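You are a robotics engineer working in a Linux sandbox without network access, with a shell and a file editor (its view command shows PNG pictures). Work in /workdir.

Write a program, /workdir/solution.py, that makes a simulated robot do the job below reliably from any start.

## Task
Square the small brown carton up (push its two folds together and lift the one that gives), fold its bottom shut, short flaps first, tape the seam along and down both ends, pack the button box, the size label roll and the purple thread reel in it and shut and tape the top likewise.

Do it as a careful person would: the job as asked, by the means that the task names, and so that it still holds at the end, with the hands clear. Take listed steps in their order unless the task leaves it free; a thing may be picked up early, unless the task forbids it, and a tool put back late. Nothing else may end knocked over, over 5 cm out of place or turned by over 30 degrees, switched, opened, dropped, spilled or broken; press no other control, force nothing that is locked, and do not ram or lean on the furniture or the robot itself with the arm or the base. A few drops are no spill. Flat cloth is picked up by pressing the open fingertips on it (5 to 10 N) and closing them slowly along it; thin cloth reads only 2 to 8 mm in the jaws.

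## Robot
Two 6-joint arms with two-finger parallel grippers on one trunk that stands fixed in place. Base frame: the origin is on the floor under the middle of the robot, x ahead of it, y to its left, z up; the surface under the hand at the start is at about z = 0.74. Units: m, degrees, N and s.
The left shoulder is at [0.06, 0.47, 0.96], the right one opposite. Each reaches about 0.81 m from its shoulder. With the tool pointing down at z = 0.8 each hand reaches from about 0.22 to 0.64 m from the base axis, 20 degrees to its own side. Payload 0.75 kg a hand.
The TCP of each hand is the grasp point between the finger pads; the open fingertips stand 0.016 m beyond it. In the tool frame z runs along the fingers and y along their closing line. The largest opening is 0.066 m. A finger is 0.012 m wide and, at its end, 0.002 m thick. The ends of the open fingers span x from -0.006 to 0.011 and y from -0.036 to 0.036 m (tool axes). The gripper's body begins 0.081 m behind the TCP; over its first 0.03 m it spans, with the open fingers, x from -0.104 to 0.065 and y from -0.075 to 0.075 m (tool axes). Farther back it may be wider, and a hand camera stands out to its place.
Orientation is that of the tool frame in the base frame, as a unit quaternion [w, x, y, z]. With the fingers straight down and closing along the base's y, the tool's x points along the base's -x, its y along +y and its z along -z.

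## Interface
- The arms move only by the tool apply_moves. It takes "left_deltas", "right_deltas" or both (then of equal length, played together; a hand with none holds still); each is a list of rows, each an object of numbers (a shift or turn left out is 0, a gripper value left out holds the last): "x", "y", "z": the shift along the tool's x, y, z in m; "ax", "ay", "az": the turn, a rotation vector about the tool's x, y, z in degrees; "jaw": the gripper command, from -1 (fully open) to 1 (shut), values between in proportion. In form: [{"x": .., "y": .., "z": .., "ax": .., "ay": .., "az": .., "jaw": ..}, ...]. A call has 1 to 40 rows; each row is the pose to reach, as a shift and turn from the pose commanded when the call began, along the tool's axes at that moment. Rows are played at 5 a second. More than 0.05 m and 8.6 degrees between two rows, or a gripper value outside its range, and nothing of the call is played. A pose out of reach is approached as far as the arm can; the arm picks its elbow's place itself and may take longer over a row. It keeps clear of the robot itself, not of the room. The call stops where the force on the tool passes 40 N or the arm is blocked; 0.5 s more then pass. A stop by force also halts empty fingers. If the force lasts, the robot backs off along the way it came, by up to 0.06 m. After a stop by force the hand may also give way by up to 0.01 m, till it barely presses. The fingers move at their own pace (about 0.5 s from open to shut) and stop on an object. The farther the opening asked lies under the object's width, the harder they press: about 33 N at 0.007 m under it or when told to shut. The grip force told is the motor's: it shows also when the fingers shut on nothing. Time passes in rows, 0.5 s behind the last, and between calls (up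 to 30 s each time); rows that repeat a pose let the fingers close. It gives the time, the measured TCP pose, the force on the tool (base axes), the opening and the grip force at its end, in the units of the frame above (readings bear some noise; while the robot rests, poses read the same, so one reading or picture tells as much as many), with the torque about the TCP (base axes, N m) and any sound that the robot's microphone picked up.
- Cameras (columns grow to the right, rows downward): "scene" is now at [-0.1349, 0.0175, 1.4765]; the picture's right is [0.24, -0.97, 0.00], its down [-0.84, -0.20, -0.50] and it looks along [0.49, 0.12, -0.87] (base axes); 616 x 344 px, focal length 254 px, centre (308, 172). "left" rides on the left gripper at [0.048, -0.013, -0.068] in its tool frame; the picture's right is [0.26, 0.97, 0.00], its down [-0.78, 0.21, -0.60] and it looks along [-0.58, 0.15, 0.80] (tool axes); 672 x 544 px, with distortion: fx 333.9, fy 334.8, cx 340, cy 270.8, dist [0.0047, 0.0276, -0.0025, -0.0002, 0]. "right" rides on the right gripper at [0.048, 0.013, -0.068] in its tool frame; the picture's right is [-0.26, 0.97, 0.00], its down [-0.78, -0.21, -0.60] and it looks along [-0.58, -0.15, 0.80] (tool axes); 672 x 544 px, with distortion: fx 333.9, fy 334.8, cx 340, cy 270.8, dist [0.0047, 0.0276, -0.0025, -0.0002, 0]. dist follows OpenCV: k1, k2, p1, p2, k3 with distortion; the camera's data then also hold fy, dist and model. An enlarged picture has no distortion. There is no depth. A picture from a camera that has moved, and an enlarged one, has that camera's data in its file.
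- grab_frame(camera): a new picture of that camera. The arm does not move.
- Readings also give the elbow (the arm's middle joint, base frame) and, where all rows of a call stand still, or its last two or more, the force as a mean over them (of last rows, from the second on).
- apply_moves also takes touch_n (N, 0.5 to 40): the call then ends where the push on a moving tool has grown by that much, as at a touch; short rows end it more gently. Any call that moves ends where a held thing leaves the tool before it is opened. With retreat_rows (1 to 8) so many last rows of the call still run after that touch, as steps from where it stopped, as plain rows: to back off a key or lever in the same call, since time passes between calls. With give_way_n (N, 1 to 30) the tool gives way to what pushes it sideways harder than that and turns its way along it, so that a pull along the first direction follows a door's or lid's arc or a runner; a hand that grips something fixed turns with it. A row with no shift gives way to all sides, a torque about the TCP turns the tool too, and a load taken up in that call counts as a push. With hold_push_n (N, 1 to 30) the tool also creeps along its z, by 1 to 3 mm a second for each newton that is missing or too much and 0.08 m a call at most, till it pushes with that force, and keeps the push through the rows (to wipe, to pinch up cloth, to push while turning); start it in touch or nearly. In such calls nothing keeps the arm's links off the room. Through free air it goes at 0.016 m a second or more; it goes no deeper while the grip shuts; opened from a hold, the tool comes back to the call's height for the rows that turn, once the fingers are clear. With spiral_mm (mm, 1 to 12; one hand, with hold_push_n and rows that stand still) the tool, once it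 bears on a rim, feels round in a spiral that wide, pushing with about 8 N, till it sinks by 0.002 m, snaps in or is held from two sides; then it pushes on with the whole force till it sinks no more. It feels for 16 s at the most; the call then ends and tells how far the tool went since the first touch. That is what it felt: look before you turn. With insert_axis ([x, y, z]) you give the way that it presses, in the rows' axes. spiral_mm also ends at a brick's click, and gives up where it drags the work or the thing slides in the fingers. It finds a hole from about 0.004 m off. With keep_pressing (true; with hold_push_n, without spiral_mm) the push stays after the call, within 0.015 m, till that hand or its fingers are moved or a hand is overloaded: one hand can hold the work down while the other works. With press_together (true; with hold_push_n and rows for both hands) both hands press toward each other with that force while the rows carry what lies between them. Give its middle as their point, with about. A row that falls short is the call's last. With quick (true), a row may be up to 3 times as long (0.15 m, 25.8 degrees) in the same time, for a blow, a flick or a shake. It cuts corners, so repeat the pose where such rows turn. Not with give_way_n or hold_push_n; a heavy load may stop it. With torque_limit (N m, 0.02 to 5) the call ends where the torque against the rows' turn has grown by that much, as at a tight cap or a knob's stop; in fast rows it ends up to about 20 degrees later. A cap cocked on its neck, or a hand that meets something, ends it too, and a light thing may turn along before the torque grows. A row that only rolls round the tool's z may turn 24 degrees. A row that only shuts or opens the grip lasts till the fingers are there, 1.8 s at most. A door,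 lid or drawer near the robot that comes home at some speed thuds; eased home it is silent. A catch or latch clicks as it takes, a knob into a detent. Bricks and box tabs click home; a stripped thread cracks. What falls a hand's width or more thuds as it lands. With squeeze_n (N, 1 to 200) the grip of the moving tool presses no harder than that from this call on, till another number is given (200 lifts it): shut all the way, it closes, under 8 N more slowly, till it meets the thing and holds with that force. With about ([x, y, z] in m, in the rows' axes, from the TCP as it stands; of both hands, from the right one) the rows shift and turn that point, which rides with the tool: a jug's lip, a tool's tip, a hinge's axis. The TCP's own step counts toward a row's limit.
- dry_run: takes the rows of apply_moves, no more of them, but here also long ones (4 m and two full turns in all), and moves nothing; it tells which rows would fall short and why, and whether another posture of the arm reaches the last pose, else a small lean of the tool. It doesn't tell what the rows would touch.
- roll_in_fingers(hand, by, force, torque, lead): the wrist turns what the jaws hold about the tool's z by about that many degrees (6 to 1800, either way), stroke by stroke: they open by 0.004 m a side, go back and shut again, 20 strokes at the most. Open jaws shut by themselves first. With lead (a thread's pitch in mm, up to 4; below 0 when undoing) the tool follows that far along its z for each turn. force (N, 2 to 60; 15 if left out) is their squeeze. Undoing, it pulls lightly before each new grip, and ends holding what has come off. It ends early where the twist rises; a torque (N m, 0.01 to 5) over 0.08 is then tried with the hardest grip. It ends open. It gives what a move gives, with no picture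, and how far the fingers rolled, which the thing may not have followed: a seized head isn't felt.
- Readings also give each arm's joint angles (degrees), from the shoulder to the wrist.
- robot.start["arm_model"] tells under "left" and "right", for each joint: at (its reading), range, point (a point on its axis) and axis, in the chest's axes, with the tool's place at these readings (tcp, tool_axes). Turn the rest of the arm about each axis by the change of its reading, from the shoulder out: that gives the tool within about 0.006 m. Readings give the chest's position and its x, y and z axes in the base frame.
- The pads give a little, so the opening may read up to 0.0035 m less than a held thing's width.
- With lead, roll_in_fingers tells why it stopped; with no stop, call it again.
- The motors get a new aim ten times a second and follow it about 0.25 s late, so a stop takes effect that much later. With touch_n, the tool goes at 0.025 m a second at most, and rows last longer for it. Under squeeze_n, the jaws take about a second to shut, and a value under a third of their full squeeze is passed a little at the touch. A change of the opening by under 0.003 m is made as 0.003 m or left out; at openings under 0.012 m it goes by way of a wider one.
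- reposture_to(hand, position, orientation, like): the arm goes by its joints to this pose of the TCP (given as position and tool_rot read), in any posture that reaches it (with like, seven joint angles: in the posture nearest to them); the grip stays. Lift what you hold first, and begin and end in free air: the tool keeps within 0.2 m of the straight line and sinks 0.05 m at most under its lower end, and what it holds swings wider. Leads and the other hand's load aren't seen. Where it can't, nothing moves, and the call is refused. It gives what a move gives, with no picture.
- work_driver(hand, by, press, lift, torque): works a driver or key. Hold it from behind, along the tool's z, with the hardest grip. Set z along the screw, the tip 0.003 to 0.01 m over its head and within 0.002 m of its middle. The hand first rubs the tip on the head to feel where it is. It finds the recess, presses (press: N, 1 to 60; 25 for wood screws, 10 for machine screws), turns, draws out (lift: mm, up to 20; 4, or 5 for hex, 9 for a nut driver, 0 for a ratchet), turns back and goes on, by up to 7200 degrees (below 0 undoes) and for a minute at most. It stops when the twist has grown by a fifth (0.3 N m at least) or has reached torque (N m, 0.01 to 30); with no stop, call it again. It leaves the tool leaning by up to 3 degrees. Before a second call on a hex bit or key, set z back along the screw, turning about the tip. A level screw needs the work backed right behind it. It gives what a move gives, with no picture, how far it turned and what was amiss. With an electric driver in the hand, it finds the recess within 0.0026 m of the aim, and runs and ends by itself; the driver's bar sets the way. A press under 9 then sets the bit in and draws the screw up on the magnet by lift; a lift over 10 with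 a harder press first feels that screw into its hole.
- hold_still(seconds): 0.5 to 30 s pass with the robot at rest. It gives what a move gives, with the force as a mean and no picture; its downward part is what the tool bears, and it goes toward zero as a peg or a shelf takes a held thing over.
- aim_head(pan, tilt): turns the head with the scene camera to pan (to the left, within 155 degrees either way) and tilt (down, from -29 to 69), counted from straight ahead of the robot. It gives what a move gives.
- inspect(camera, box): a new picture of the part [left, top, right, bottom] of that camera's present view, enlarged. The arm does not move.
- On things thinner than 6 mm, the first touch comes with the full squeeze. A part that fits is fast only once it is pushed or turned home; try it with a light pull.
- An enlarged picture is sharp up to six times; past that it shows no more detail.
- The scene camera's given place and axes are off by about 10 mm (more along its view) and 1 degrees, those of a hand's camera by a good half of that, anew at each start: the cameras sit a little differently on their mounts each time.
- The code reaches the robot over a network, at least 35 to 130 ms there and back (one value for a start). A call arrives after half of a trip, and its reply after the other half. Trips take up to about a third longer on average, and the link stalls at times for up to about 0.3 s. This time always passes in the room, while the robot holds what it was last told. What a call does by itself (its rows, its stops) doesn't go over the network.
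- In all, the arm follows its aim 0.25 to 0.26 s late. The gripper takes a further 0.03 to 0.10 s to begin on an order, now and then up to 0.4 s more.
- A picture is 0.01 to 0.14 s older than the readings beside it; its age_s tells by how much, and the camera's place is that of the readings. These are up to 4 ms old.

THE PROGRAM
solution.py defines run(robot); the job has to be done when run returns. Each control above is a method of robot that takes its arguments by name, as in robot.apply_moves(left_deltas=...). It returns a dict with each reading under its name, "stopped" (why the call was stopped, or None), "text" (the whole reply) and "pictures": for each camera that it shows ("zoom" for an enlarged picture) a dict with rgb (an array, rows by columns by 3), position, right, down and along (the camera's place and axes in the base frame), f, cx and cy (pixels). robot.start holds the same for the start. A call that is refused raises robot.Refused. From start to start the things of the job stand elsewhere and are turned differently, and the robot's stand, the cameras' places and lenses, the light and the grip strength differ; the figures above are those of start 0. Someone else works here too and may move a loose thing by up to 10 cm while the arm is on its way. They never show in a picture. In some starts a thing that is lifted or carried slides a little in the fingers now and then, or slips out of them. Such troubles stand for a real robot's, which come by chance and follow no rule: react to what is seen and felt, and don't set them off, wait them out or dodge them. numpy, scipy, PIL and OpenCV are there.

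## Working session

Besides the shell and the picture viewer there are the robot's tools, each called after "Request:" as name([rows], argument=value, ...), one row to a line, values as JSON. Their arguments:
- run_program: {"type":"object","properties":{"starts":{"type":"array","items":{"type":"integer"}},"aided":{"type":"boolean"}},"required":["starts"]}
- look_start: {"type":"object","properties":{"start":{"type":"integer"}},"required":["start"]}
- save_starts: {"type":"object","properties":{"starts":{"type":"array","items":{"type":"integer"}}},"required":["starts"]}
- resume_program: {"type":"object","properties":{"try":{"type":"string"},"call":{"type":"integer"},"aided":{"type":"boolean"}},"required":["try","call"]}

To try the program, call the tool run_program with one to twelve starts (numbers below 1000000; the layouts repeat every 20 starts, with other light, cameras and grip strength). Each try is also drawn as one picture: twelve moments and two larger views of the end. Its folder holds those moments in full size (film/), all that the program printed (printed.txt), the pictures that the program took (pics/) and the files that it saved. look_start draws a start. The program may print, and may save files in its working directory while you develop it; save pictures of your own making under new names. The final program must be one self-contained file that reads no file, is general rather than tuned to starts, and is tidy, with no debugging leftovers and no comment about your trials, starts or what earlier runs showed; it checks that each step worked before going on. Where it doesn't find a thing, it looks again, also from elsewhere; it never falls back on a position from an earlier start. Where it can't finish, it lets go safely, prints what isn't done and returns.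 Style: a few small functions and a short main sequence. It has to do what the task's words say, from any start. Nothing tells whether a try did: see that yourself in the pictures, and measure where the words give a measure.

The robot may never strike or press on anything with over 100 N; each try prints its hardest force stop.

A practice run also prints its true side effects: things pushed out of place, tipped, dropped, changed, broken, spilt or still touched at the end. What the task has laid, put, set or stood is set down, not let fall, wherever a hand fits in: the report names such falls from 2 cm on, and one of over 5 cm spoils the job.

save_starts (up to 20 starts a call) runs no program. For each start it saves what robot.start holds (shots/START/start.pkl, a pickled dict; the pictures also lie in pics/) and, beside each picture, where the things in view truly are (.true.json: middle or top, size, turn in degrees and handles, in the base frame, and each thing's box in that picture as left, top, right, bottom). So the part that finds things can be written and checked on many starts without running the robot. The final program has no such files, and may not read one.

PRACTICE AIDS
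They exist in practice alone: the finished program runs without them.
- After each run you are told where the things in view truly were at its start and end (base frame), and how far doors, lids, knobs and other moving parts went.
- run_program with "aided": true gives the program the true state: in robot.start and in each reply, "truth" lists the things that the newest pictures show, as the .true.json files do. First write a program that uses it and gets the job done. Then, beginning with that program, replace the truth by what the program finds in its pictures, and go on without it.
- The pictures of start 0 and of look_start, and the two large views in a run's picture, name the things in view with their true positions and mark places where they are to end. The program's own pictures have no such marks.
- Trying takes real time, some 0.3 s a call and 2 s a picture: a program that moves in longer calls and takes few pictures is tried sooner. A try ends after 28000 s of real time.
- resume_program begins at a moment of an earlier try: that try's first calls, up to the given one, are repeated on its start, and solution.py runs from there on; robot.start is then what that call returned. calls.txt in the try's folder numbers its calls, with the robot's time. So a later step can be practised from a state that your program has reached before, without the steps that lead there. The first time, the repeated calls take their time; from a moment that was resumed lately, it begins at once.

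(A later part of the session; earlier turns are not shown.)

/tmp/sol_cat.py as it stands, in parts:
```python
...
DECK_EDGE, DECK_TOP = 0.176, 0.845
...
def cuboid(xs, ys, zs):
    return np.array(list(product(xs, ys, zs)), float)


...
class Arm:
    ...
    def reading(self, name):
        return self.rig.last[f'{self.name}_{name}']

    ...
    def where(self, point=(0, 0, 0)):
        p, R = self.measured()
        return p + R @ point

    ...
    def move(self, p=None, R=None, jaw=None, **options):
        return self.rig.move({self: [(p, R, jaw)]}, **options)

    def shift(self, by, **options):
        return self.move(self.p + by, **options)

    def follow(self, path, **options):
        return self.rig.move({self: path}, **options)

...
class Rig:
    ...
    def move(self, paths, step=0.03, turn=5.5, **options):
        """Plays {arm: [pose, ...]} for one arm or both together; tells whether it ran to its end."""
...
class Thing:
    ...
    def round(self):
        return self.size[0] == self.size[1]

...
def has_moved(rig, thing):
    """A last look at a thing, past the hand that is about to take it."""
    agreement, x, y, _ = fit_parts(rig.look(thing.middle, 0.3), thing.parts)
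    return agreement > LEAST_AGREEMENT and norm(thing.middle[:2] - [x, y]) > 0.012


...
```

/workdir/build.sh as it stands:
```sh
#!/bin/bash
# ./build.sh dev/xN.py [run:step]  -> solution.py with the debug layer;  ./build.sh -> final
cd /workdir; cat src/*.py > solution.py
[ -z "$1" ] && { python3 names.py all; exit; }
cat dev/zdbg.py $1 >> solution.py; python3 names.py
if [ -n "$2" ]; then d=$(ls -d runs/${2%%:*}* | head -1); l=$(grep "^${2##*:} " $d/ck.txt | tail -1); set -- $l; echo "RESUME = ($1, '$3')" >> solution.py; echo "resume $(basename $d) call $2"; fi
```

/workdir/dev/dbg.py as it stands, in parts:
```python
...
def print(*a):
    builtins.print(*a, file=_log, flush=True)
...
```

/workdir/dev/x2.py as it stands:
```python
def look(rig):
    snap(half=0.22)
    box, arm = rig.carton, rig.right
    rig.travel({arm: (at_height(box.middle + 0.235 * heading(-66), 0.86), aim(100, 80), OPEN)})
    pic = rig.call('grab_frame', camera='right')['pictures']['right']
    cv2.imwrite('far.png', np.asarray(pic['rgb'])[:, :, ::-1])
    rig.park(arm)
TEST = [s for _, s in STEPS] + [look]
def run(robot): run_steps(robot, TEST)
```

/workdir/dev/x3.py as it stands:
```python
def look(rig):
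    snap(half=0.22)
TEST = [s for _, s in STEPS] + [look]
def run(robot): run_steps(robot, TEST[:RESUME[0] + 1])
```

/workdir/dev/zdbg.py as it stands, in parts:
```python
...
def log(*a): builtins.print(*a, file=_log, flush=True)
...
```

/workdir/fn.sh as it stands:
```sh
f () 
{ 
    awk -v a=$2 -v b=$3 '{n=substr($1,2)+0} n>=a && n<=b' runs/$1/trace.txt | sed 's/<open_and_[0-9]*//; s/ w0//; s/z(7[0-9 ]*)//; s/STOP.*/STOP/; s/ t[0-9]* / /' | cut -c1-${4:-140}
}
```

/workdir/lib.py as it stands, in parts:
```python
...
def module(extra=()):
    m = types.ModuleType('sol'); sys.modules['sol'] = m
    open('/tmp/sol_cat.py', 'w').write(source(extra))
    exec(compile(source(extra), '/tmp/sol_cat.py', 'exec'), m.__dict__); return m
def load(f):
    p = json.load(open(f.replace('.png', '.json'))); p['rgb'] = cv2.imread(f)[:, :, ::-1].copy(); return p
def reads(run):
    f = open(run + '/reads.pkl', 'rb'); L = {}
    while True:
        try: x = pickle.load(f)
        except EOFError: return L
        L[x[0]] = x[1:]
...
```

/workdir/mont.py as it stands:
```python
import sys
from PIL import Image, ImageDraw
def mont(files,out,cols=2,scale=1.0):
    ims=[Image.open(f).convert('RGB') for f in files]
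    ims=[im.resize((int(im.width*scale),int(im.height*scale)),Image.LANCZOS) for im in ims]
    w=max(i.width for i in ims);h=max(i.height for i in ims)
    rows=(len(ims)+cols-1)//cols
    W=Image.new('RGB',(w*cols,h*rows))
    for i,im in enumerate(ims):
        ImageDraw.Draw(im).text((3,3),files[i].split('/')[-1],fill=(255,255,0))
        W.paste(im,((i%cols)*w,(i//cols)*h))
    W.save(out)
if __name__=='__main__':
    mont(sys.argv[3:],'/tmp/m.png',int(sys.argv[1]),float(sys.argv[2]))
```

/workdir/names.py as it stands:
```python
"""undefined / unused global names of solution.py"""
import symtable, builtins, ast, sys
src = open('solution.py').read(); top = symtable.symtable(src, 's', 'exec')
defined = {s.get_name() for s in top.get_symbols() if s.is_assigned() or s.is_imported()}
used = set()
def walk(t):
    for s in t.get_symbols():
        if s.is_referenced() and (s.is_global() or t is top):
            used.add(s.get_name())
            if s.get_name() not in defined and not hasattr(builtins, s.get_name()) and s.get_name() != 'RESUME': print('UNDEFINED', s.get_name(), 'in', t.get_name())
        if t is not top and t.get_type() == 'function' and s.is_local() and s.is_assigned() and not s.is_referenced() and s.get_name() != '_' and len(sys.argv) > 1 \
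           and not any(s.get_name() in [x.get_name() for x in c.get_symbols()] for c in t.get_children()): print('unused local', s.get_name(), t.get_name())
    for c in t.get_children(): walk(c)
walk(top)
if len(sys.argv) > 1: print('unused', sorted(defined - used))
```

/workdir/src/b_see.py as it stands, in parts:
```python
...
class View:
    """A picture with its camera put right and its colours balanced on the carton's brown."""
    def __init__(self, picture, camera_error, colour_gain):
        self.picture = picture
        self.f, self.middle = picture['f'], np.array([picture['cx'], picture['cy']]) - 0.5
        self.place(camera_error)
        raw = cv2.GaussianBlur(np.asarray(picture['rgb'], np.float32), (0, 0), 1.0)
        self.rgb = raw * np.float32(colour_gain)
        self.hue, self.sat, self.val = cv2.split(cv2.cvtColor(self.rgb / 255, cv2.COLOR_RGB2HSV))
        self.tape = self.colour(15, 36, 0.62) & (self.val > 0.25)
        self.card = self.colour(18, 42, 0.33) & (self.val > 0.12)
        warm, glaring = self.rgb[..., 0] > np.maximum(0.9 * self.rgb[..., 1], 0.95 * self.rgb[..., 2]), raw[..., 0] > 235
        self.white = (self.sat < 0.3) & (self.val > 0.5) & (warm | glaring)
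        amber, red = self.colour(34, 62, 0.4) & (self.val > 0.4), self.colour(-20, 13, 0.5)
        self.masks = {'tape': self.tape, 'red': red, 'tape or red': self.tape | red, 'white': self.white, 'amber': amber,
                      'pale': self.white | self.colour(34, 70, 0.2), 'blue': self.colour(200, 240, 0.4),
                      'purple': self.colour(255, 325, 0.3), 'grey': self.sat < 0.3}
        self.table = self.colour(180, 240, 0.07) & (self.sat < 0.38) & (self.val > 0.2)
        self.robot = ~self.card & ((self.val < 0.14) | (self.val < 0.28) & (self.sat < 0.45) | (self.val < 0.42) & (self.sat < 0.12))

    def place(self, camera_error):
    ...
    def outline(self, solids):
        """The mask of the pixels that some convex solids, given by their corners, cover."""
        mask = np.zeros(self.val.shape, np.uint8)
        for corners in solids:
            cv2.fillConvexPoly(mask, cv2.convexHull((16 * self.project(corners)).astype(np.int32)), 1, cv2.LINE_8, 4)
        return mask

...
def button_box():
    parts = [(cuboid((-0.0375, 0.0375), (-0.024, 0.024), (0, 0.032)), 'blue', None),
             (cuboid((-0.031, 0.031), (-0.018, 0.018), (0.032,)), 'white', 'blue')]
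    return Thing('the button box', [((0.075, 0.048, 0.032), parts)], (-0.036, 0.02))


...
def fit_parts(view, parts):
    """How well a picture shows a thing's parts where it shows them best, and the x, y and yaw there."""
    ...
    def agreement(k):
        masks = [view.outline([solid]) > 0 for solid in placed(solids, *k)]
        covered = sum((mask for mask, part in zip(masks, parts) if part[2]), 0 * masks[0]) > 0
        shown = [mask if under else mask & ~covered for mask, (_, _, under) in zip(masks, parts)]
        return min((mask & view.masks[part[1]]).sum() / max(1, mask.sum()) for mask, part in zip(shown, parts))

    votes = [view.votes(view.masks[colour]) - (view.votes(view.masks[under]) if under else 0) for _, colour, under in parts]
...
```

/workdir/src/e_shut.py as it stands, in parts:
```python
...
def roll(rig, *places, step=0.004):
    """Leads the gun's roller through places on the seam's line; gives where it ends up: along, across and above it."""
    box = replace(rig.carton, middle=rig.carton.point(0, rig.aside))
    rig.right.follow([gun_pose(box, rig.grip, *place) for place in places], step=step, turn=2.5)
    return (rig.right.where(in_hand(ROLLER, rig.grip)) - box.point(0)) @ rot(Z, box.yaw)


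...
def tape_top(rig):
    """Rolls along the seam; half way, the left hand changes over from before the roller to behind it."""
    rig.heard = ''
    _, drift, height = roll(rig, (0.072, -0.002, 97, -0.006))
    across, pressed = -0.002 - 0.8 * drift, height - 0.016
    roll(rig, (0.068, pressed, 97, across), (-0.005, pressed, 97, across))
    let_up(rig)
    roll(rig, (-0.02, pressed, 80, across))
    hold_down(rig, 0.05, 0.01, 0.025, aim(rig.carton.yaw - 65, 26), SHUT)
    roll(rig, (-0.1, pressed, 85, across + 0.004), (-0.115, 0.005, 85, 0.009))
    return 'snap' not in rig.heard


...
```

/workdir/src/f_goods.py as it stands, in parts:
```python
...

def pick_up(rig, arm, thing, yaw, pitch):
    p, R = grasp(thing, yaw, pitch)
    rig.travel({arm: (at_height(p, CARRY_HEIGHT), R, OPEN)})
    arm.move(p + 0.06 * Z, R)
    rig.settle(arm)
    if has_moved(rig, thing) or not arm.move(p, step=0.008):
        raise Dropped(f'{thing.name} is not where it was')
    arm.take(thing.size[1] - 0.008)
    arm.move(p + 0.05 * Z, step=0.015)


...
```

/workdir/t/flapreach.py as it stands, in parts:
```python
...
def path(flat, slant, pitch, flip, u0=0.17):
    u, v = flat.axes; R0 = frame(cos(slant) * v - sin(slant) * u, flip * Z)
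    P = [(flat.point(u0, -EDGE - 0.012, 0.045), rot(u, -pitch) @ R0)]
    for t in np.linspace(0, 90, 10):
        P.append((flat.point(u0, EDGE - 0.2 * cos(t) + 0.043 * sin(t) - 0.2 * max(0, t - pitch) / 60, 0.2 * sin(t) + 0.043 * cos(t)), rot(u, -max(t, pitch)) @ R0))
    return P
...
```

View /tmp/m.png

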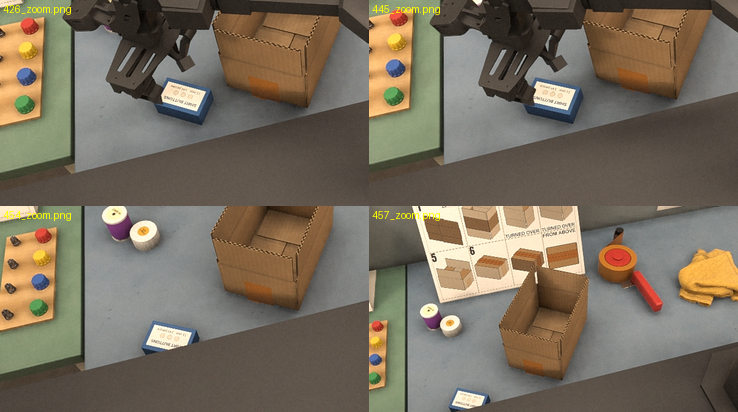

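```bash
cd /workdir && cat t/ident4.py | head -40; cat runs/108_start202/pics/454_zoom.json | head -c 600; cat > t/drift.py <<'EOF'
import sys,glob,re,os,numpy as np
rows=[]
for pre in sys.argv[1:]:
  for run in sorted(glob.glob('/workdir/runs/%s*'%pre)):
    if not os.path.exists(run+'/trace.txt'): continue
    T=open(run+'/trace.txt').read().split('\n')
    idx=[i for i,l in enumerate(T) if 'cmd(72 -2)' in l]
    L=open(run+'/log.txt').read()
    grips=re.findall(r'GRIP \w+ (-?\d+) (-?\d+)\n(?:(?!    GRIP).*\n)*?    TAPE ran (\w+)',L)
    if len(grips)!=len(idx): continue
    fresh=True
    for g,i in zip(grips,idx):
        was=fresh; fresh=g[2]=='True'
        drift=int(re.search(r'at\((.*?)\)',T[i])[1].split()[1])
        top=[l for l in T[i-1:i+20] if 'tape_top' in l and 'roll' in l.split()[2] and 'true(' in l]
        if len(top)<4 or not was: continue
        tr=[int(re.search(r'true\((.*?)\)',l)[1].split()[1]) for l in top[:4]]
        rows.append([drift,int(g[1]),int(g[0])]+tr)
A=np.array(rows,float); print(len(A),'drift mean %.1f sd %.1f'%(A[:,0].mean(),A[:,0].std()))
for j in range(4):
    Xm=np.c_[np.ones(len(A)),A[:,0]-5,A[:,1]+9,A[:,2]-8]; c=np.linalg.lstsq(Xm,A[:,3+j],rcond=None)[0]; print(j,np.round(c,2),'res %.1f'%np.std(A[:,3+j]-Xm@c))
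EOF
python3 t/drift.py 094 095 096 097 098 099 107;python3 t/drift.py 108
```

```text
"""true and false scores of each thing in all locate pictures"""
import sys; sys.path.insert(0,'/workdir')
from lib import *
import os
from multiprocessing import Pool
m=module()
N={'the thread reel': 'purple thread reel', 'the label roll': 'size label roll', 'the button box': 'button box', 'the tape gun': 'red tape gun'}
src=open('/tmp/sol_cat.py').read(); a=src.index('def fit_parts'); b=src.index('def find_thing')
body=src[a:b]; k=body.index('    return max(((agreement'); g=dict(vars(m))
def ring(view,solids):
    i=view.outline(solids); return 1-view.table[cv2.dilate(i,np.ones((13,13)))>i].mean()
g['ring']=ring
exec(body[:k]+'    return [(agreement(k), *k, ring(view, placed(solids, *k))) for k in fits if stands_out(view, placed(solids, *k))]\n',g); cands=g['fit_parts']
def job(run):
    R=reads(run); T=open(run+'/trace.txt').read().split('\n')
    looks=[(int(l.split()[0][1:]),l.split()[2]) for l in T if ' look' in l]
    files=sorted(glob.glob(run+'/pics/*_zoom.png'), key=lambda f:int(os.path.basename(f).split('_')[0]))[-len(looks):]
    L=[(n,f) for (n,w),f in zip(looks,files) if n>30 and ('locate' in w or 'look_clos' in w or 'overview' in w)][:10]
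    out=[]
    for n,f in L:
        if n>100: continue
        r=R[n]; view=m.View(load(f), r[3], r[4]); truth=R[n][1]
        for th in (m.tape_gun(), m.button_box(), m.reel(), m.label_roll()):
            t=truth.get(N[th.name])
            if not t: continue
            c=np.array(t['handles'][0] if 'handles' in t else t['centre'])
            C=cands(view, th.parts)
            inside=view.holds(c+m.cuboid((-.07,.07),(-.07,.07),(0,)))
            good=max([k[0] for k in C if np.hypot(*(np.array(k[1:3])-c[:2]))<0.03],default=0) if inside else None
            bad=max([k for k in C if np.hypot(*(np.array(k[1:3])-c[:2]))>0.06],default=(0,0,0))
            out.append((th.name,good,bad,os.path.basename(run),n,max([k[4] for k in C if np.hypot(*(np.array(k[1:3])-c[:2]))<0.015 and k[0]>0.45],default=0),min([k[4] for k in C if np.hypot(*(np.array(k[1:3])-c[:2]))>0.06 and k[0]>0.3],default=1)))
    return out
runs=[r for pre in sys.argv[1:] for r in sorted(glob.glob('/workdir/runs/%s*'%pre)) if os.path.exists(r+'/trace.txt')]
with Pool(4) as p: O=sum(p.map(job,runs),[])
for name in N:
    G=sorted((round(o[1],2),o[3][:3]+o[3][9:],o[4]) for o in O if o[0]==name and o[1] is not None); B=sorted(((round(o[2][0],2),int(o[2][1]*1000),int(o[2][2]*1000),o[3][:3]+o[3][9:],o[4]) for o in O if o[0]==name),reverse=True)
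    f=lambda L:' '.join('/'.join(map(str,x)) for x in L)
    print(name,len(G),'median',G[len(G)//2][0],'low',f(G[:4]),'\n   false',f(B[:4]))
    print('   ring true max',np.round(sorted(o[5] for o in O if o[0]==name)[-4:],2),'false min',np.round(sorted(o[6] for o in O if o[0]==name)[:4],2))
{"position": [-0.1254, -0.022, 1.4876], "right": [-0.2601, -0.9656, 0.0], "down": [-0.7604, 0.2048, -0.6163], "along": [0.5951, -0.1603, -0.7875], "f": 820.8, "cx": 486.4, "cy": 19.3, "age_s": 0.136}71 drift mean 4.4 sd 3.3
0 [4.71 0.44 0.78 0.18] res 3.9
1 [ 2.32 -0.44  0.81  0.15] res 4.0
2 [ 0.4  -0.31  0.73  0.06] res 4.9
3 [-2.31  0.1   0.64  0.12] res 5.4
11 drift mean 3.9 sd 2.7
0 [-0.82 -0.57  0.46  0.39] res 3.2
1 [-2.85 -1.34  0.41  0.11] res 3.5
2 [-5.81 -1.35  0.39  0.37] res 4.4
3 [-4.22 -0.55  0.33  0.46] res 4.8
```

```bash
cd /workdir && cat > t/rep.py <<'EOF'
def edit(p, *pairs):
    s=open(p).read()
    for a,b in zip(pairs[::2],pairs[1::2]):
        assert s.count(a)==1,(s.count(a),a)
        s=s.replace(a,b)
    open(p,'w').write(s)
EOF
python3 - <<'EOF'
import sys; sys.path.insert(0,'t'); from rep import edit
edit('src/e_shut.py',"across, pressed = -0.002 - 0.8 * drift, height - 0.016","across, pressed = -0.0025 - 0.45 * drift, height - 0.016",
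"roll(rig, (-0.02, pressed, 80, across))","roll(rig, (-0.02, pressed, 80, across + 0.002))")
edit('src/f_goods.py',"""def pick_up(rig, arm, thing, yaw, pitch):""","""def straddle(arm, p):
    \"\"\"Lowers the open hand round a thing, a little to one side where a finger lands on it; tells whether it got down.\"\"\"
    for aside in (0, 0.007, -0.007):
        if arm.follow([(p + aside * arm.R[:, 1] + up * Z,) for up in (0.03, 0)], step=0.008) and arm.where()[2] < p[2] + 0.009:
            return True
        arm.shift(0.03 * Z, step=0.008)
    return False


def pick_up(rig, arm, thing, yaw, pitch):""",
"if has_moved(rig, thing) or not arm.move(p, step=0.008):","if has_moved(rig, thing) or not straddle(arm, p):")
edit('src/b_see.py',"""        self.robot = ~self.card & ((self.val < 0.14) | (self.val < 0.28) & (self.sat < 0.45) | (self.val < 0.42) & (self.sat < 0.12))
""","""        self.deck = self.outline([cuboid((0, DECK_EDGE), (-0.5, 0.5), (DECK_TOP,))]) > 0
        self.robot = ~self.card & (self.deck | (self.val < 0.14) | (self.val < 0.28) & (self.sat < 0.45) | (self.val < 0.42) & (self.sat < 0.12))
""",
"""        return min((mask & view.masks[part[1]]).sum() / max(1, mask.sum()) for mask, part in zip(shown, parts))
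""","""        return min((mask & view.masks[part[1]]).sum() / max(1, (mask & ~view.deck).sum(), mask.sum() / 2) for mask, part in zip(shown, parts))
""")
EOF
cat lib.py | head -40
cat > t/deck.py <<'EOF'
import sys; sys.path.insert(0,'/workdir')
from lib import *
m=module(); run='/workdir/runs/108_start202'; R=reads(run); ims=[]
for n,f in ((405,454),(408,457),(411,460),(414,463)):
    r=R[n]; v=m.View(load(run+'/pics/%d_zoom.png'%f), r[3], r[4]); th=m.button_box()
    print(n, np.round(m.fit_parts(v,th.parts),3))
    im=np.array(v.picture['rgb']).copy(); im[v.deck]=im[v.deck]//2+[0,60,0]; cv2.imwrite('/tmp/d%d.png'%n,im[:,:,::-1])
EOF
python3 t/deck.py; python3 mont.py 2 0.6 /tmp/d405.png /tmp/d408.png /tmp/d411.png /tmp/d414.png
python3 - <<'EOF'
import glob,re,numpy as np
z=[]
for f in glob.glob('/workdir/runs/09[4-9]*/trace.txt')+glob.glob('/workdir/runs/10[78]*/trace.txt'):
    T=open(f).read().split('\n')
    for i,l in enumerate(T):
        if i and 'has_moved' in T[i-1] and ' pick_up' in l:
            z.append((int(re.search(r' e\((.*?)\)',l)[1].split()[2]),f.split('/')[-2],l.split()[0]))
z.sort(); print(len(z),z[:3],z[-12:],np.percentile([k[0] for k in z],[5,50,95]))
EOF
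```

```text
"""offline helpers: loads src/*.py as one module"""
import glob, json, pickle, numpy as np, cv2, types, sys
def source(extra=()):
    return '\n'.join(open(f).read() for f in sorted(glob.glob('/workdir/src/*.py')) + list(extra))
def module(extra=()):
    m = types.ModuleType('sol'); sys.modules['sol'] = m
    open('/tmp/sol_cat.py', 'w').write(source(extra))
    exec(compile(source(extra), '/tmp/sol_cat.py', 'exec'), m.__dict__); return m
def load(f):
    p = json.load(open(f.replace('.png', '.json'))); p['rgb'] = cv2.imread(f)[:, :, ::-1].copy(); return p
def reads(run):
    f = open(run + '/reads.pkl', 'rb'); L = {}
    while True:
        try: x = pickle.load(f)
        except EOFError: return L
        L[x[0]] = x[1:]
def draw(view, solids, colour=(0, 255, 0), im=None):
    im = np.ascontiguousarray(np.asarray(view.picture['rgb'])[:, :, ::-1]) if im is None else im
    for s in solids: cv2.polylines(im, [cv2.convexHull((16 * view.project(s)).astype(np.int32))], True, colour, 1, cv2.LINE_AA, 4)
    return im
def grid(ims, cols, scale=1.0, out='/tmp/m.png'):
    ims = [cv2.resize(i, None, fx=scale, fy=scale, interpolation=cv2.INTER_AREA) for i in ims]
    h = max(i.shape[0] for i in ims); w = max(i.shape[1] for i in ims)
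    W = np.zeros((h * ((len(ims) + cols - 1) // cols), w * cols, 3), np.uint8)
    for k, i in enumerate(ims): W[k // cols * h:k // cols * h + i.shape[0], k % cols * w:k % cols * w + i.shape[1]] = i
    cv2.imwrite(out, W)
np.set_printoptions(suppress=True, linewidth=200, precision=4)
405 [  0.632   0.221   0.1   241.359]
408 [0 0 0 0]
411 [0 0 0 0]
414 [  0.413   0.221   0.099 239.856]
217 [(-7, '094_start40', '#431'), (-5, '094_start40', '#360'), (-5, '097_start55', '#420')] [(9, '097_start72', '#560'), (10, '097_start72', '#406'), (10, '097_start72', '#435'), (11, '097_start43', '#377'), (12, '097_start54', '#498'), (13, '108_start202', '#398'), (18, '094_start28', '#438'), (18, '094_start28', '#468'), (19, '094_start28', '#408'), (25, '094_start28', '#497'), (25, '094_start28', '#526'), (26, '094_start28', '#552')] [-2.2  1.   9.2]
```

View /tmp/m.png

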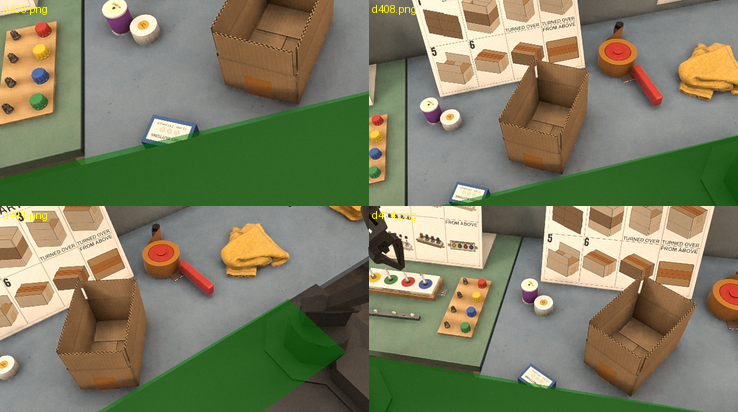

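```bash
cd /workdir && . ./fn.sh; f 097_start72 402 409 110; echo; f 097_start43 373 380 110; echo; f 097_start54 494 501 110; echo;  f 094_start28 434 440 110; python3 - <<'EOF'
import glob,re,numpy as np
z=[]
for f in glob.glob('/workdir/runs/09[5-9]*/trace.txt')+glob.glob('/workdir/runs/10[78]*/trace.txt'):
    T=open(f).read().split('\n')
    for i,l in enumerate(T):
        if i and 'has_moved' in T[i-1] and ' pick_up' in l:
            e=int(re.search(r' e\((.*?)\)',l)[1].split()[2]); e2=int(re.search(r' e\((.*?)\)',T[i+1])[1].split()[2]); e0=int(re.search(r' e\((.*?)\)',T[i-2])[1].split()[2])
            z.append((e,e0,e2,int(re.search(r' F\((.*?)\)',l)[1].split()[2]),re.search(r' w(\d+)',T[i+1])[1],l.split()[3]))
z.sort(); print(len(z)); print(z[-22:])
EOF
```

```text
#402 settle338<pick_up1530 |L (484 13 835) e(-2 3 -7) F(-6 6 -3) w66
#403 settle338<pick_up1530 |L (485 10 844) e(-1 0 2) F(-8 10 -2) w66
#404 settle338<pick_up1530 |L (486 10 846) e(0 0 4) F(-12 11 0) w66
#405 look396<has_moved852
#406 pick_up1531<set_aside1579 |L (485 8 792) e(-1 -2 10) F(1 -1 3) w66
#407 grip255<take260 |L (484 8 787) e(-2 -2 5) F(3 -1 2) w40
#408 pick_up1534<set_aside1579 |L (485 10 833) e(-1 0 1) F(0 2 -6) w40
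#409 set_aside1580<pack1634 |L (484 9 869) e(-2 -1 2) F(1 0 -6) w40

#373 settle338<pick_up1530 |R (450 18 842) e(-4 -4 0) F(-1 -2 -4) w66
#374 settle338<pick_up1530 |R (450 18 836) e(-3 -4 -6) F(13 16 -2) w66
#375 settle338<pick_up1530 |R (449 18 844) e(-4 -4 2) F(9 12 -3) w66
#376 look396<has_moved852
#377 pick_up1531<pack1638 |R (455 25 793) e(2 3 11) F(1 2 3) w66
#378 grip255<take260 |R (456 25 790) e(2 3 8) F(9 10 4) w42
#379 pick_up1534<pack1638 |R (451 19 832) e(-3 -3 0) F(5 6 -5) w42
#380 put_in1615<pack1639 |R (431 -5 963) e(-22 -27 -12) F(11 16 1) w42

#494 settle338<pick_up1530 |R (451 -22 839) e(-5 -5 -3) F(1 0 -5) w66
#495 settle338<pick_up1530 |R (451 -22 840) e(-5 -5 -2) F(0 -1 -4) w66
#496 settle338<pick_up1530 |R (451 -21 843) e(-4 -4 1) F(10 11 -3) w66
#497 look396<has_moved852
#498 pick_up1531<pack1638 |R (459 -14 794) e(3 4 12) F(2 2 4) w66
#499 grip255<take260 |R (457 -16 788) e(1 1 6) F(-12 -15 1) w41
#500 pick_up1534<pack1638 |R (453 -20 835) e(-3 -2 3) F(12 14 -3) w41
#501 put_in1615<pack1639 |R (430 -45 959) e(-26 -28 -16) F(-2 -2 -4) w41

#434 pick_up1508<set_aside1558 |L (479 415 811) e(-4 1 -5) F(2 0 3) w66
#435 settle338<pick_up1509 |L (481 415 814) e(-2 1 -2) F(-9 2 1) w66
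#436 settle338<pick_up1509 |L (483 414 816) e(1 0 0) F(-11 2 1) w66
#437 look396<has_moved832
#438 pick_up1510<set_aside1558 |L (485 413 774) e(2 -1 18) F(-3 0 33) w66
#439 grip255<take260 |L (486 413 776) e(3 -1 20) F(0 1 0) w60 STOP
#440 grip255<take260 |L (487 413 776) e(1 0 1) F(10 -1 -1)
148
[(3, 0, 0, 4, '41', '|R'), (3, 1, 0, 3, '47', '|R'), (3, 1, 2, 3, '41', '|L'), (3, 1, 2, 3, '48', '|R'), (3, 1, 2, 4, '48', '|R'), (3, 2, -1, 3, '47', '|R'), (4, -5, 2, 4, '47', '|R'), (4, 0, 1, 3, '41', '|L'), (4, 0, 2, 3, '48', '|L'), (4, 1, 1, 4, '47', '|R'), (4, 1, 5, 4, '47', '|R'), (5, 0, 2, 4, '47', '|R'), (5, 2, -1, 3, '48', '|R'), (5, 2, 3, 3, '48', '|L'), (7, 1, 2, 4, '48', '|R'), (7, 1, 6, 3, '47', '|R'), (9, 0, 8, 4, '47', '|R'), (10, 0, 9, 3, '42', '|R'), (10, 4, 5, 3, '40', '|L'), (11, 2, 8, 3, '42', '|R'), (12, 1, 6, 4, '41', '|R'), (13, 0, 12, 13, '0', '|R')]
```

```bash
cd /workdir && python3 - <<'EOF'
import sys; sys.path.insert(0,'t'); from rep import edit
edit('src/f_goods.py',"""        if arm.follow([(p + aside * arm.R[:, 1] + up * Z,) for up in (0.03, 0)], step=0.008) and arm.where()[2] < p[2] + 0.009:
            return True
""","""        arm.follow([(p + aside * arm.R[:, 1] + up * Z,) for up in (0.03, 0)], step=0.008)
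        if arm.where()[2] < p[2] + (0.008 if arm.reading('ft_force')[2] > 8 else 0.018):
            return True
""")
EOF
cp runs/108_start202/calls.txt /tmp/c.txt; grep "^11 " runs/108_start202/ck.txt | cut -c1-20; sed -n '320,328p' /tmp/c.txt | cut -c1-100; ./build.sh dev/x3.py 108_start202:11; cat src/d_square.py
```

```text
11 324 eJzt3Hl8FEX6+
320 791.3 s apply_moves
321 795.9 s apply_moves
322 798.6 s apply_moves
323 800.1 s apply_moves
324 804.5 s apply_moves
325 804.6 s inspect
326 810.3 s apply_moves
327 812.3 s apply_moves
328 813.1 s apply_moves
resume 108_start202 call 324


# ---------------------------------------------------------------- squaring up

SEAM_YAW = -33
WALL_MIDDLE = RIM_ON_FLAPS - HEIGHT / 2
PINCH_DEPTH = 0.036


def pin(flat, height):
    """The left hand's pose just short of the ledge by which the lower board sticks out."""
    v = flat.axes[1]
    return flat.point(0.108, -EDGE - 0.008, height), rot(v, -28) @ frame(sin(27) * v - cos(27) * Z, v)


def flat_place(rig, flat, spare=0.0):
    """The nearest place where the flat carton lies clear of the deck and the gun and in both hands' reach."""
    y = np.clip(flat.fold[1], max(-0.075, rig.gun.middle[1] + 0.473), 0.16)
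    least_x = 0.41 - rig.left.deck_room(*pin(Flat(np.array([0.41, y, TABLE]), -90), 0.01))
    least_x += np.clip(rig.back - EDGE - least_x, 0.009, 0.018) + spare
    return Flat(np.array([np.clip(flat.point(0.16)[0], least_x, 0.48), y, TABLE]), -90)


def drag(rig, ways, press):
    """Leads something under pressed fingertips along the easiest way, (arm, [first pose, last pose]); it turns only as it slides."""
    arm, ((start, R), (end, turned)) = max(ways, key=lambda way: min(8, way[0].margin(way[1])))
    rig.travel({arm: (start + 0.055 * Z, R, OPEN)})
    arm.move(start)
    rig.settle(arm)
    pressed = arm.feel() - press
    detour = (start + end) / 2 - max(0, 0.04 - norm(end - start) / 2) * Y
    arm.follow([(at_height(start, pressed),), (at_height(detour, pressed), turned), (at_height(end, pressed),)], step=0.005, turn=1.5)
    for _ in range(2):
        arm.shift((end - arm.where()) * [1, 1, 0], step=0.003)
    arm.move(at_height(arm.where(), start[2] + 0.015), step=0.005)
    rig.park(arm)


def drag_into_reach(rig, spare):
    """Drags the flat carton to where both hands can get at it."""
    for attempt in range(5):
        flat = see_flat(rig)
        goal = flat_place(rig, flat, spare)
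        near = norm(goal.point(0.16) - flat.point(0.16)) < 0.012 + 0.003 * attempt and abs(goal.yaw - flat.yaw) < 5 + 2 * attempt
        room, meant = (rig.left.deck_room(*pin(place, 0.01)) for place in (flat, goal))
        if near and room > min(meant, 0.018 + spare) - 0.006 - 0.002 * attempt:
            return
        drag(rig, [(arm, [(f.point(along, 0, 0.025), aim(f.yaw + 90, 90)) for f in (flat, goal)])
                   for along in (0.155, 0.2, 0.11) for arm in (rig.right, rig.left)], 0.012 + 0.003 * attempt)
    raise Failed('the carton could not be brought into reach')


def lifter(flat, lower_tip, pitch, jaw=OPEN):
    """The right hand with its lower fingertip at a point, set to lift the carton's right fold."""
    (u, v), slant = flat.axes, np.interp(flat.fold[1], [-0.02, 0.11], [30, 10])
    R = rot(v, -pitch) @ frame(sin(slant) * v - cos(slant) * u, Z)
    return lower_tip + jaw / 2 * R[:, 1], R, jaw


def lifter_arc(flat, angles):
    """The right hand's way round the crease between the two lower walls."""
    radii, pitches = np.interp(angles, [0, 60], [0.115, 0.106]), np.interp(angles, [15, 40], [38, 30])
    return [lifter(flat, flat.point(LENGTH + r * cos(a), -0.07, r * sin(a)), pitch) for a, r, pitch in zip(angles, radii, pitches)]


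def pin_ledge(arm, v, height):
    """Sets the fingertips on the ledge, from a height over the table, and presses; tells whether they got there."""
    start, R = arm.p, arm.R
    ledge = at_height(start, arm.feel() + height)
    arm.move(ledge + 0.016 * Z - 0.003 * v, R, step=0.005)
    arm.creep([ledge + ahead * v + up * Z for ahead, up in ((-0.002, 0.009), (0, 0.004), (0.003, 0.001), (0.006, 0), (0.01, 0), (0.014, -0.001))])
    if arm.where()[2] > ledge[2] + 0.005:
        return False
    arm.follow([(arm.p + 0.004 * v - 0.008 * Z,), (arm.p + 0.008 * v - 0.024 * Z,)], step=0.002)
    return True


def lift_fold(rig, flat, pin_height):
    """The left hand pins the lower board by the ledge that sticks out; the right pushes its fold in and up."""
    left, right, (u, v) = rig.left, rig.right, flat.axes
    (ledge, R), beside = pin(flat, 0.02), lifter(flat, flat.point(LENGTH + WIDTH + 0.008, -0.07, 0.02), 38)
    ready = {left: (ledge, R, SHUT), right: beside}
    rig.travel({arm: (p + 0.1 * Z + 0.02 * v, R, jaw) for arm, (p, R, jaw) in ready.items()})
    rig.move({arm: [pose] for arm, pose in ready.items()}, step=0.02)
    rig.settle(left, right)
    floor = replace(flat, fold=flat.fold + (right.feel() - beside[0][2] + 0.02) * Z)
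    opened = False
    if pin_ledge(left, v, pin_height):
        right.follow(lifter_arc(floor, [0]), step=0.004)
        rig.move({right: lifter_arc(floor, np.linspace(2, 48, 24)), left: [(left.p + k * v,) for k in np.linspace(0, 0.012, 24)]})
        opened = see_lifted(rig, flat).opening > 35
        right.follow(lifter_arc(floor, np.linspace(48, 12, 14)))
    right.shift(0.05 * u + 0.015 * Z, step=0.01)
    left.follow([(left.p + 0.024 * Z - 0.016 * v,), (left.p + 0.04 * Z - 0.03 * v,), (left.p + 0.13 * Z - 0.03 * v,)], step=0.006)
    rig.park(left, right)
    return opened


def stands(rig, expected):
    """Whether the carton is seen to stand where it was put."""
    flat, rig.carton = rig.carton, expected
    with suppress(Failed):
        box = see_box(rig, 'angle')
        if norm(box.middle - expected.middle) < 0.05 and box.angle < 45:
            return True
    rig.carton = flat
    return False


def tipping_path(flat):
    """The right hand's way under the upper long flap and up with it, while the jaws close."""
    (u, v), slant = flat.axes, np.interp(flat.fold[1], [0.05, 0.16], [5, 20])
    level, height = frame(cos(slant) * v - sin(slant) * u, -Z), WIDTH * sin(flat.opening) + 1.5 * BOARD
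    steep, R = (rot(u, -pitch) @ level for pitch in (52, 38))
    lower_tip = flat.point(0.165, -EDGE - 0.008, height - 0.022)
    path = [(lower_tip - OPEN / 2 * steep[:, 1] + up * Z, steep, OPEN) for up in (0.09, 0.03, 0)]
    for tilt, jaw in zip(np.linspace(0, 38, 12), np.linspace(OPEN, SHUT, 12)):
        path.append((flat.point(0.165, EDGE) + rot(u, -tilt) @ (height * Z - (2 * EDGE - PINCH_DEPTH) * v), R, jaw))
    return path


def stand_up(rig, flat):
    """Takes the opened carton by its upper long flap and stands it on its top flaps."""
    arm, path = rig.right, tipping_path(flat)
    fold = np.array([min(0.45, rig.back - 0.145), min(flat.fold[1] - 0.02, max(rig.gun.middle[1] + 0.37, -0.04)), TABLE])
    box = Box(fold - 0.157 * Y, -97, flat.opening)
    p = box.wall(0, 1)[0] - 0.052 * box.axes[0] + (FLAP - PINCH_DEPTH) * Z
    R = rot(Z, box.yaw - flat.yaw) @ rot(flat.axes[0], -52) @ path[-1][1]
    rig.travel({arm: path[0]})
    arm.move(*path[1], step=0.015)
    rig.settle(arm, within=0.003)
    arm.follow(path[2:], step=0.007)
    arm.grip(SHUT)
    arm.follow([(arm.p + 0.045 * Z,), (p + 0.025 * Z, R)], step=0.012, turn=4)
    rig.settle(arm, within=0.003)
    arm.move(p - 0.002 * Z, step=0.003)
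    arm.grip(0.04)
    arm.shift(-0.06 * R[:, 2], step=0.01)
    rig.park(arm)
    return stands(rig, box)


def open_and_stand(rig):
    for attempt, pin_height in enumerate((0.0065, 0.0055, 0.0075, 0.0045, 0.0065, 0.0055)):
        drag_into_reach(rig, min(0.004 * attempt, 0.012))
        if lift_fold(rig, rig.carton, pin_height) and stand_up(rig, see_lifted(rig, rig.carton)):
            return
    raise Failed('the carton would not open')


def overbend(rig, box, angle):
    """Pushes the two folds together, with the flanks of the shut fingers, till the walls stand at an angle."""
    arms, folds = (rig.left, rig.right), [at_height(box.corner(k, k), WALL_MIDDLE) for k in (-1, 1)]
    line = unit(folds[1] - folds[0])
    flanks = {arm: np.array([0, -0.012 * arm.side, -0.025]) for arm in arms}

    def push(by, share=0.5, **options):
        rig.move({rig.left: [(rig.left.p + share * by * line,)], rig.right: [(rig.right.p - (1 - share) * by * line,)]}, **options)

    def excess():
        diagonal = norm(LENGTH * X + WIDTH * heading(angle)) + BOARD
        return norm(rig.left.where(flanks[rig.left]) - rig.right.where(flanks[rig.right])) - diagonal

    turns = {rig.left: aim(yaw_of(line) + 52, 25), rig.right: aim(yaw_of(line) + 138, 30)}
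    rig.travel({arm: (fold - turns[arm] @ flanks[arm] - 0.025 * arm.side * line + 0.13 * Z, turns[arm], SHUT)
                for arm, fold in zip(arms, folds)})
    rig.move({arm: [(arm.p - 0.13 * Z,)] for arm in arms}, step=0.02)
    rig.settle(*arms)
    push(0.05, step=0.004)
    push(excess(), share=0.15, step=0.004)
    for _ in range(3):
        push(np.clip(excess(), 0, 0.02), step=0.002)
    rig.wait(30)
    rig.carton = Box(at_height(sum(arm.where(flanks[arm]) for arm in arms) / 2, TABLE), yaw_of(line) - 37)
    push(-0.14, step=0.004)
    rig.park(*arms, clear=1.0)


def square_up(rig):
    angle = 128
    for _ in range(4):
        box = see_box(rig, 'angle')
        if box.angle > 86:
            return
        overbend(rig, box, angle)
        angle += 3
    raise Failed('the carton would not stay square')


def carrying_paths(box, middle, turn):
    """The ways in which a hand that pinches one of the upright flaps can shift and turn the carton."""
    stages = [replace(box, middle=box.middle + k * (middle - box.middle), yaw=box.yaw + k * turn) for k in np.linspace(0, 1, 9)]
    upright = [(0, 1), (0, -1)] + [(1, 0), (-1, 0)] * (not any(box.short_flaps))
    for side, flip, lean in product(upright, (1, -1), (0, -25, 25)):
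        walls = [stage.wall(*side) for stage in stages]
        yield [(hinge + 0.03 * Z, rot(inward, lean) @ frame(-Z, flip * inward)) for hinge, inward in walls]


def work_spot(rig):
    """Where the carton is folded and taped: in the left hand's reach, off the leaflet, and beside the goods if may be."""
    x = np.clip(rig.back - 0.19, 0.34, 0.41)
    beside_goods = min([thing.middle[1] - 0.17 for thing in rig.goods], default=0)
    return np.array([x, np.clip(beside_goods, 0.7 * x - 0.408, -0.11), TABLE])


def set_in_place(rig, to_the_right=0.0):
    """Takes the carton by an upright flap to its place, with its seam running as the tape gun needs it."""
    arm, spot, lead = rig.right, rig.spot - to_the_right * Y, 0
    for attempt in range(5):
        box = see_box(rig, 'angle')
        turn = wrap(SEAM_YAW - box.yaw, 180)
        if norm(spot - box.middle) < 0.013 + 0.003 * attempt and abs(turn) < 4 + attempt and abs(box.angle - WALL_ANGLE[box.rim]) < 10:
            rig.carton = replace(box, yaw=SEAM_YAW - turn, angle=WALL_ANGLE[box.rim])
            return
        lead += turn * (attempt > 0 and abs(turn) < 10)
        turn += lead
        turns = [turn] + [turn - 180 * np.sign(turn)] * int(abs(turn) > 70)
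        turn, path = max(((t, path) for t in turns for path in carrying_paths(box, spot, t)),
                         key=lambda way: min(arm.margin(way[1]), 25) + 40 * -way[1][0][1][2, 2])
        (p, R), end = path[0], path[-1][0]
        rig.travel({arm: (p + 0.08 * Z, R, 0.05)})
        arm.move(p, step=0.012)
        rig.settle(arm)
        arm.grip(SHUT)
        arm.follow([(p + 0.014 * Z, R) for p, R in path] + [(end,)], step=0.015, turn=4)
        arm.grip(0.045)
        arm.shift(0.07 * Z, step=0.015)
        rig.carton = replace(box, middle=spot, yaw=box.yaw + turn, angle=WALL_ANGLE[box.rim])
        rig.park(arm)
    raise Failed('the carton could not be turned')


def carry(rig, box, way, flip=0):
    """Clasps two opposite corners with the open jaws, rolled by flip, and leads the carton through (middle, turn, roll)."""
    arms, (u, v) = (rig.left, rig.right), box.axes
    axis, half_diagonal = unit(u - v), (box.corner(1, -1) - box.corner(-1, 1)) / 2

    def poses(gap, middle, turn=0.0, roll=0.0):
        M, pitch = rot(Z, turn) @ rot(axis, roll), 37 * cos(roll)
        return {arm: (middle + arm.side * M @ ((0.033 - 0.006 * abs(sin(pitch))) * axis - half_diagonal - gap * unit(half_diagonal)),
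                      M @ aim(yaw_of(arm.side * axis), pitch) @ rot(Z, flip), OPEN) for arm in arms}

    def go(gap, stages, step):
        rig.move({arm: [poses(gap, *stage)[arm] for stage in stages] for arm in arms}, step=step)

    rig.travel(poses(0.04, way[0][0] + 0.14 * Z))
    go(0.04, way[:1], 0.015)
    rig.settle(*arms)
    go(-0.014, way[:1], 0.004)
    go(-0.014, way[1:], 0.007)
    go(0.035, way[-1:], 0.005)
    rig.park(*arms)


def bring_back(rig):
    """Carries the folded carton back to its place if it has strayed."""
    for attempt in range(3):
        box = see_box(rig, 'long_flaps')
        turn = wrap(SEAM_YAW - box.yaw, 180)
        box = rig.carton = replace(box, yaw=SEAM_YAW - turn)
        if norm(box.middle - rig.spot) < 0.025 + 0.005 * attempt and abs(turn) < 8 + 2 * attempt:
            return
        start, end = (at_height(p, box.rim - HEIGHT / 2) for p in (box.middle, rig.spot))
        carry(rig, box, [(start,), (start + 0.015 * Z,), (end + 0.015 * Z, turn), (end - 0.003 * Z, turn)])
        rig.carton = replace(box, middle=rig.spot, yaw=SEAM_YAW)
    raise Failed('the carton could not be put straight')


def turn_over(rig):
    box, aloft = see_box(rig), np.array([0.42, -0.12, 0.95])
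    start, end = at_height(box.middle, WALL_MIDDLE - 0.018), at_height(box.middle, RIM_ON_BOTTOM - HEIGHT / 2 + 0.018)
    turn = -41 - box.yaw
    carry(rig, box, [(start,), (start + 0.09 * Z,), *((aloft, turn, roll) for roll in np.linspace(0, 180, 38)),
                     (end + 0.09 * Z, turn, 180), (end - 0.004 * Z, turn, 180)], flip=180)
    rig.carton = Box(box.middle, box.yaw + turn - 90, WALL_ANGLE[RIM_ON_BOTTOM], RIM_ON_BOTTOM)
```

Request:
resume_program(try="108_start202", call=324, aided=true)

```text
start 202: the program ran to its end; ended at 1189 s after 200 calls; force stops 0; side effects: none; picture: runs/109_start202/film.png
truly, at the start (base frame, m): small brown carton middle [0.354, -0.058, 0.742], turned -89.0 degrees; button box middle [0.325, 0.137, 0.756], turned -84.0 degrees; small brown carton inside top [0.312, -0.059, 0.808], turned -89.0 degrees; size label roll middle [0.445, 0.087, 0.755], turned -168.0 degrees; purple thread reel middle [0.485, 0.167, 0.769], turned -140.0 degrees; blue thumb knob middle [0.401, 0.31, 0.757], turned -90.0 degrees; green thumb knob middle [0.349, 0.31, 0.757], turned -90.0 degrees; yellow thumb knob middle [0.453, 0.31, 0.757], turned -90.0 degrees; red thumb knob middle [0.505, 0.31, 0.757], turned -90.0 degrees; small brown carton left top flap middle [0.43, -0.026, 0.748], turned to 0.0 degrees (shut 90.0, open 0.0); small brown carton left wall middle [0.353, -0.028, 0.748], turned to 2.0 degrees (shut 90.0, open 0.0); spring peg board middle [0.427, 0.335, 0.747], turned -90.0 degrees; tension spring middle [0.401, 0.36, 0.757], turned -90.0 degrees; tension spring middle [0.349, 0.36, 0.757], turned -90.0 degrees; tension spring middle [0.453, 0.36, 0.757], turned -90.0 degrees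; small brown carton left bottom flap middle [0.276, -0.029, 0.748], turned to 0.0 degrees (shut 90.0, open 0.0)
truly, at the end (base frame, m): small brown carton middle [0.386, -0.046, 0.79], turned -33.0 degrees; button box middle [0.324, -0.062, 0.764], turned 50.0 degrees; size label roll middle [0.395, -0.088, 0.763], turned 2.0 degrees; purple thread reel middle [0.341, -0.136, 0.774], turned -22.0 degrees; tension spring middle [0.349, 0.36, 0.757], turned -90.0 degrees; green thumb knob middle [0.349, 0.31, 0.757], turned -90.0 degrees; tension spring middle [0.401, 0.36, 0.757], turned -90.0 degrees; blue thumb knob middle [0.401, 0.31, 0.757], turned -90.0 degrees; yellow t-shirt middle [0.436, -0.607, 0.763], its own corners (two of the hem, then the upper outer ends) [[0.347, -0.627, 0.742], [0.417, -0.686, 0.755], [0.491, -0.695, 0.751], [0.401, -0.506, 0.741]], the middle of its top edge [0.543, -0.64, 0.754], 24% lying open; spring peg board middle [0.427, 0.335, 0.747], turned -90.0 degrees; tension spring middle [0.453, 0.36, 0.757], turned -90.0 degrees; yellow thumb knob middle [0.453, 0.31, 0.757], turned -90.0 degrees; eyelet bar middle [0.362, 0.54, 0.75], turned -88.0 degrees; red thumb knob middle [0.505, 0.31, 0.757], turned -90.0 degrees; small brown carton back top flap middle [0.319, -0.16, 0.873], turned to -0.3 degrees (shut 90.0, open 0.0); red tape gun middle [0.506, -0.377, 0.769], turned 6.0 degrees
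truly, parts that move: small brown carton left top flap turns from 90 (shut) to 0 (open) degrees: 0 at the start, -0.8 to 0 on the way, -0.7 at the end; small brown carton left wall turns from 90 (shut) to 0 (open) degrees: 2 at the start, 2 to 132.1 on the way, 87.5 at the end; small brown carton left bottom flap turns from 90 (shut) to 0 (open) degrees: 0 at the start, -1.3 to 140.6 on the way, 89.9 at the end; small brown carton back wall turns from 90 (shut) to 0 (open) degrees: 178 at the start, 47.9 to 178 on the way, 92.5 at the end; small brown carton back bottom flap turns from 90 (shut) to 0 (open) degrees: 0 at the start, -2.4 to 90.4 on the way, 89.1 at the end; small brown carton front bottom flap turns from 90 (shut) to 0 (open) degrees: 0 at the start, -1.5 to 90.4 on the way, 90.2 at the end; small brown carton back top flap turns from 90 (shut) to 0 (open) degrees: 0 at the start, -1.5 to 3.2 on the way, -0.3 at the end; small brown carton front top flap turns from 90 (shut) to 0 (open) degrees: 0 at the start, -1 to 5.5 on the way, 0.1 at the end
```

```bash
cd /workdir && cut -c1-120 runs/109_start202/log.txt | grep -v "    box"; grep "straddle" runs/109_start202/trace.txt | cut -c1-110
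```

```text
== 11 pack #324 t=804
    the button box (321 144) 99 err (-4 3)
    the thread reel (478 171) 281 err (-7 4)
    the label roll (448 128) 274 err (-5 5)
    the button box (285 70) 237 err (-3 2)
    the button box (285 71) 238 err (-3 3)
    the thread reel (478 170) 294 err (-7 3)
    the label roll (448 127) 353 err (-5 4)
  #381 STOP stopped in row 7 (right hand): the held thing left the tool; the commanded pose is now the measured one
  #381 DROPPED something slipped out of the fingers
    the button box (276 80) 226 err (-4 2)
    the thread reel (478 170) 284 err (-7 3)
    the label roll (448 127) 342 err (-5 4)
    the thread reel (478 170) 284 err (-7 3)
    the label roll (448 127) 341 err (-5 4)
    the thread reel (288 104) 191 err (-5 2)
    the thread reel (288 104) 206 err (-5 2)
    the label roll (447 127) 263 err (-6 4)
    the label roll (447 127) 275 err (-6 4)
    the label roll (278 96) 345 err (-5 1)
    the label roll (279 96) 268 err (-4 1)
     true (386 -46 790) yaw -33.0 tilt 89 z [0.742, 0.838];babof=89.1 baw=92.5 fbof=90.2 lbof=89.9 ltf=-0.7 lw=87.5 rbof
== end #523 t=1188
#350 t848 straddle1570<pick_up1582 |L (323 133 757) e(0 0 1) F(1 -1 4) w66
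#378 t900 straddle1570<pick_up1582 |R (291 79 757) e(0 -1 1) F(1 1 2) w66
#398 t937 straddle1570<pick_up1582 |R (286 92 768) e(2 4 12) F(0 1 15) w66
#399 t939 straddle1573<pick_up1582 |R (285 89 782) e(1 1 -4) F(5 13 -4) w66
#400 t940 straddle1570<pick_up1582 |R (283 93 769) e(4 0 13) F(3 9 15) w66
#401 t942 straddle1573<pick_up1582 |R (281 90 782) e(2 -3 -4) F(7 19 -4) w66
#402 t944 straddle1570<pick_up1582 |R (292 85 755) e(3 2 -1) F(2 2 3) w66
#430 t993 straddle1570<pick_up1582 |L (480 171 783) e(2 0 1) F(2 -1 4) w66
#457 t1038 straddle1570<pick_up1582 |R (287 105 788) e(-1 2 6) F(1 4 4) w66
#484 t1102 straddle1570<pick_up1582 |L (446 128 753) e(-1 1 -1) F(1 0 3) w66
#509 t1155 straddle1570<pick_up1582 |R (279 92 752) e(0 -4 -2) F(-3 -9 4) w65
```

```bash
cd /workdir; ./build.sh dev/x2.py
```

```text
(no output)
```

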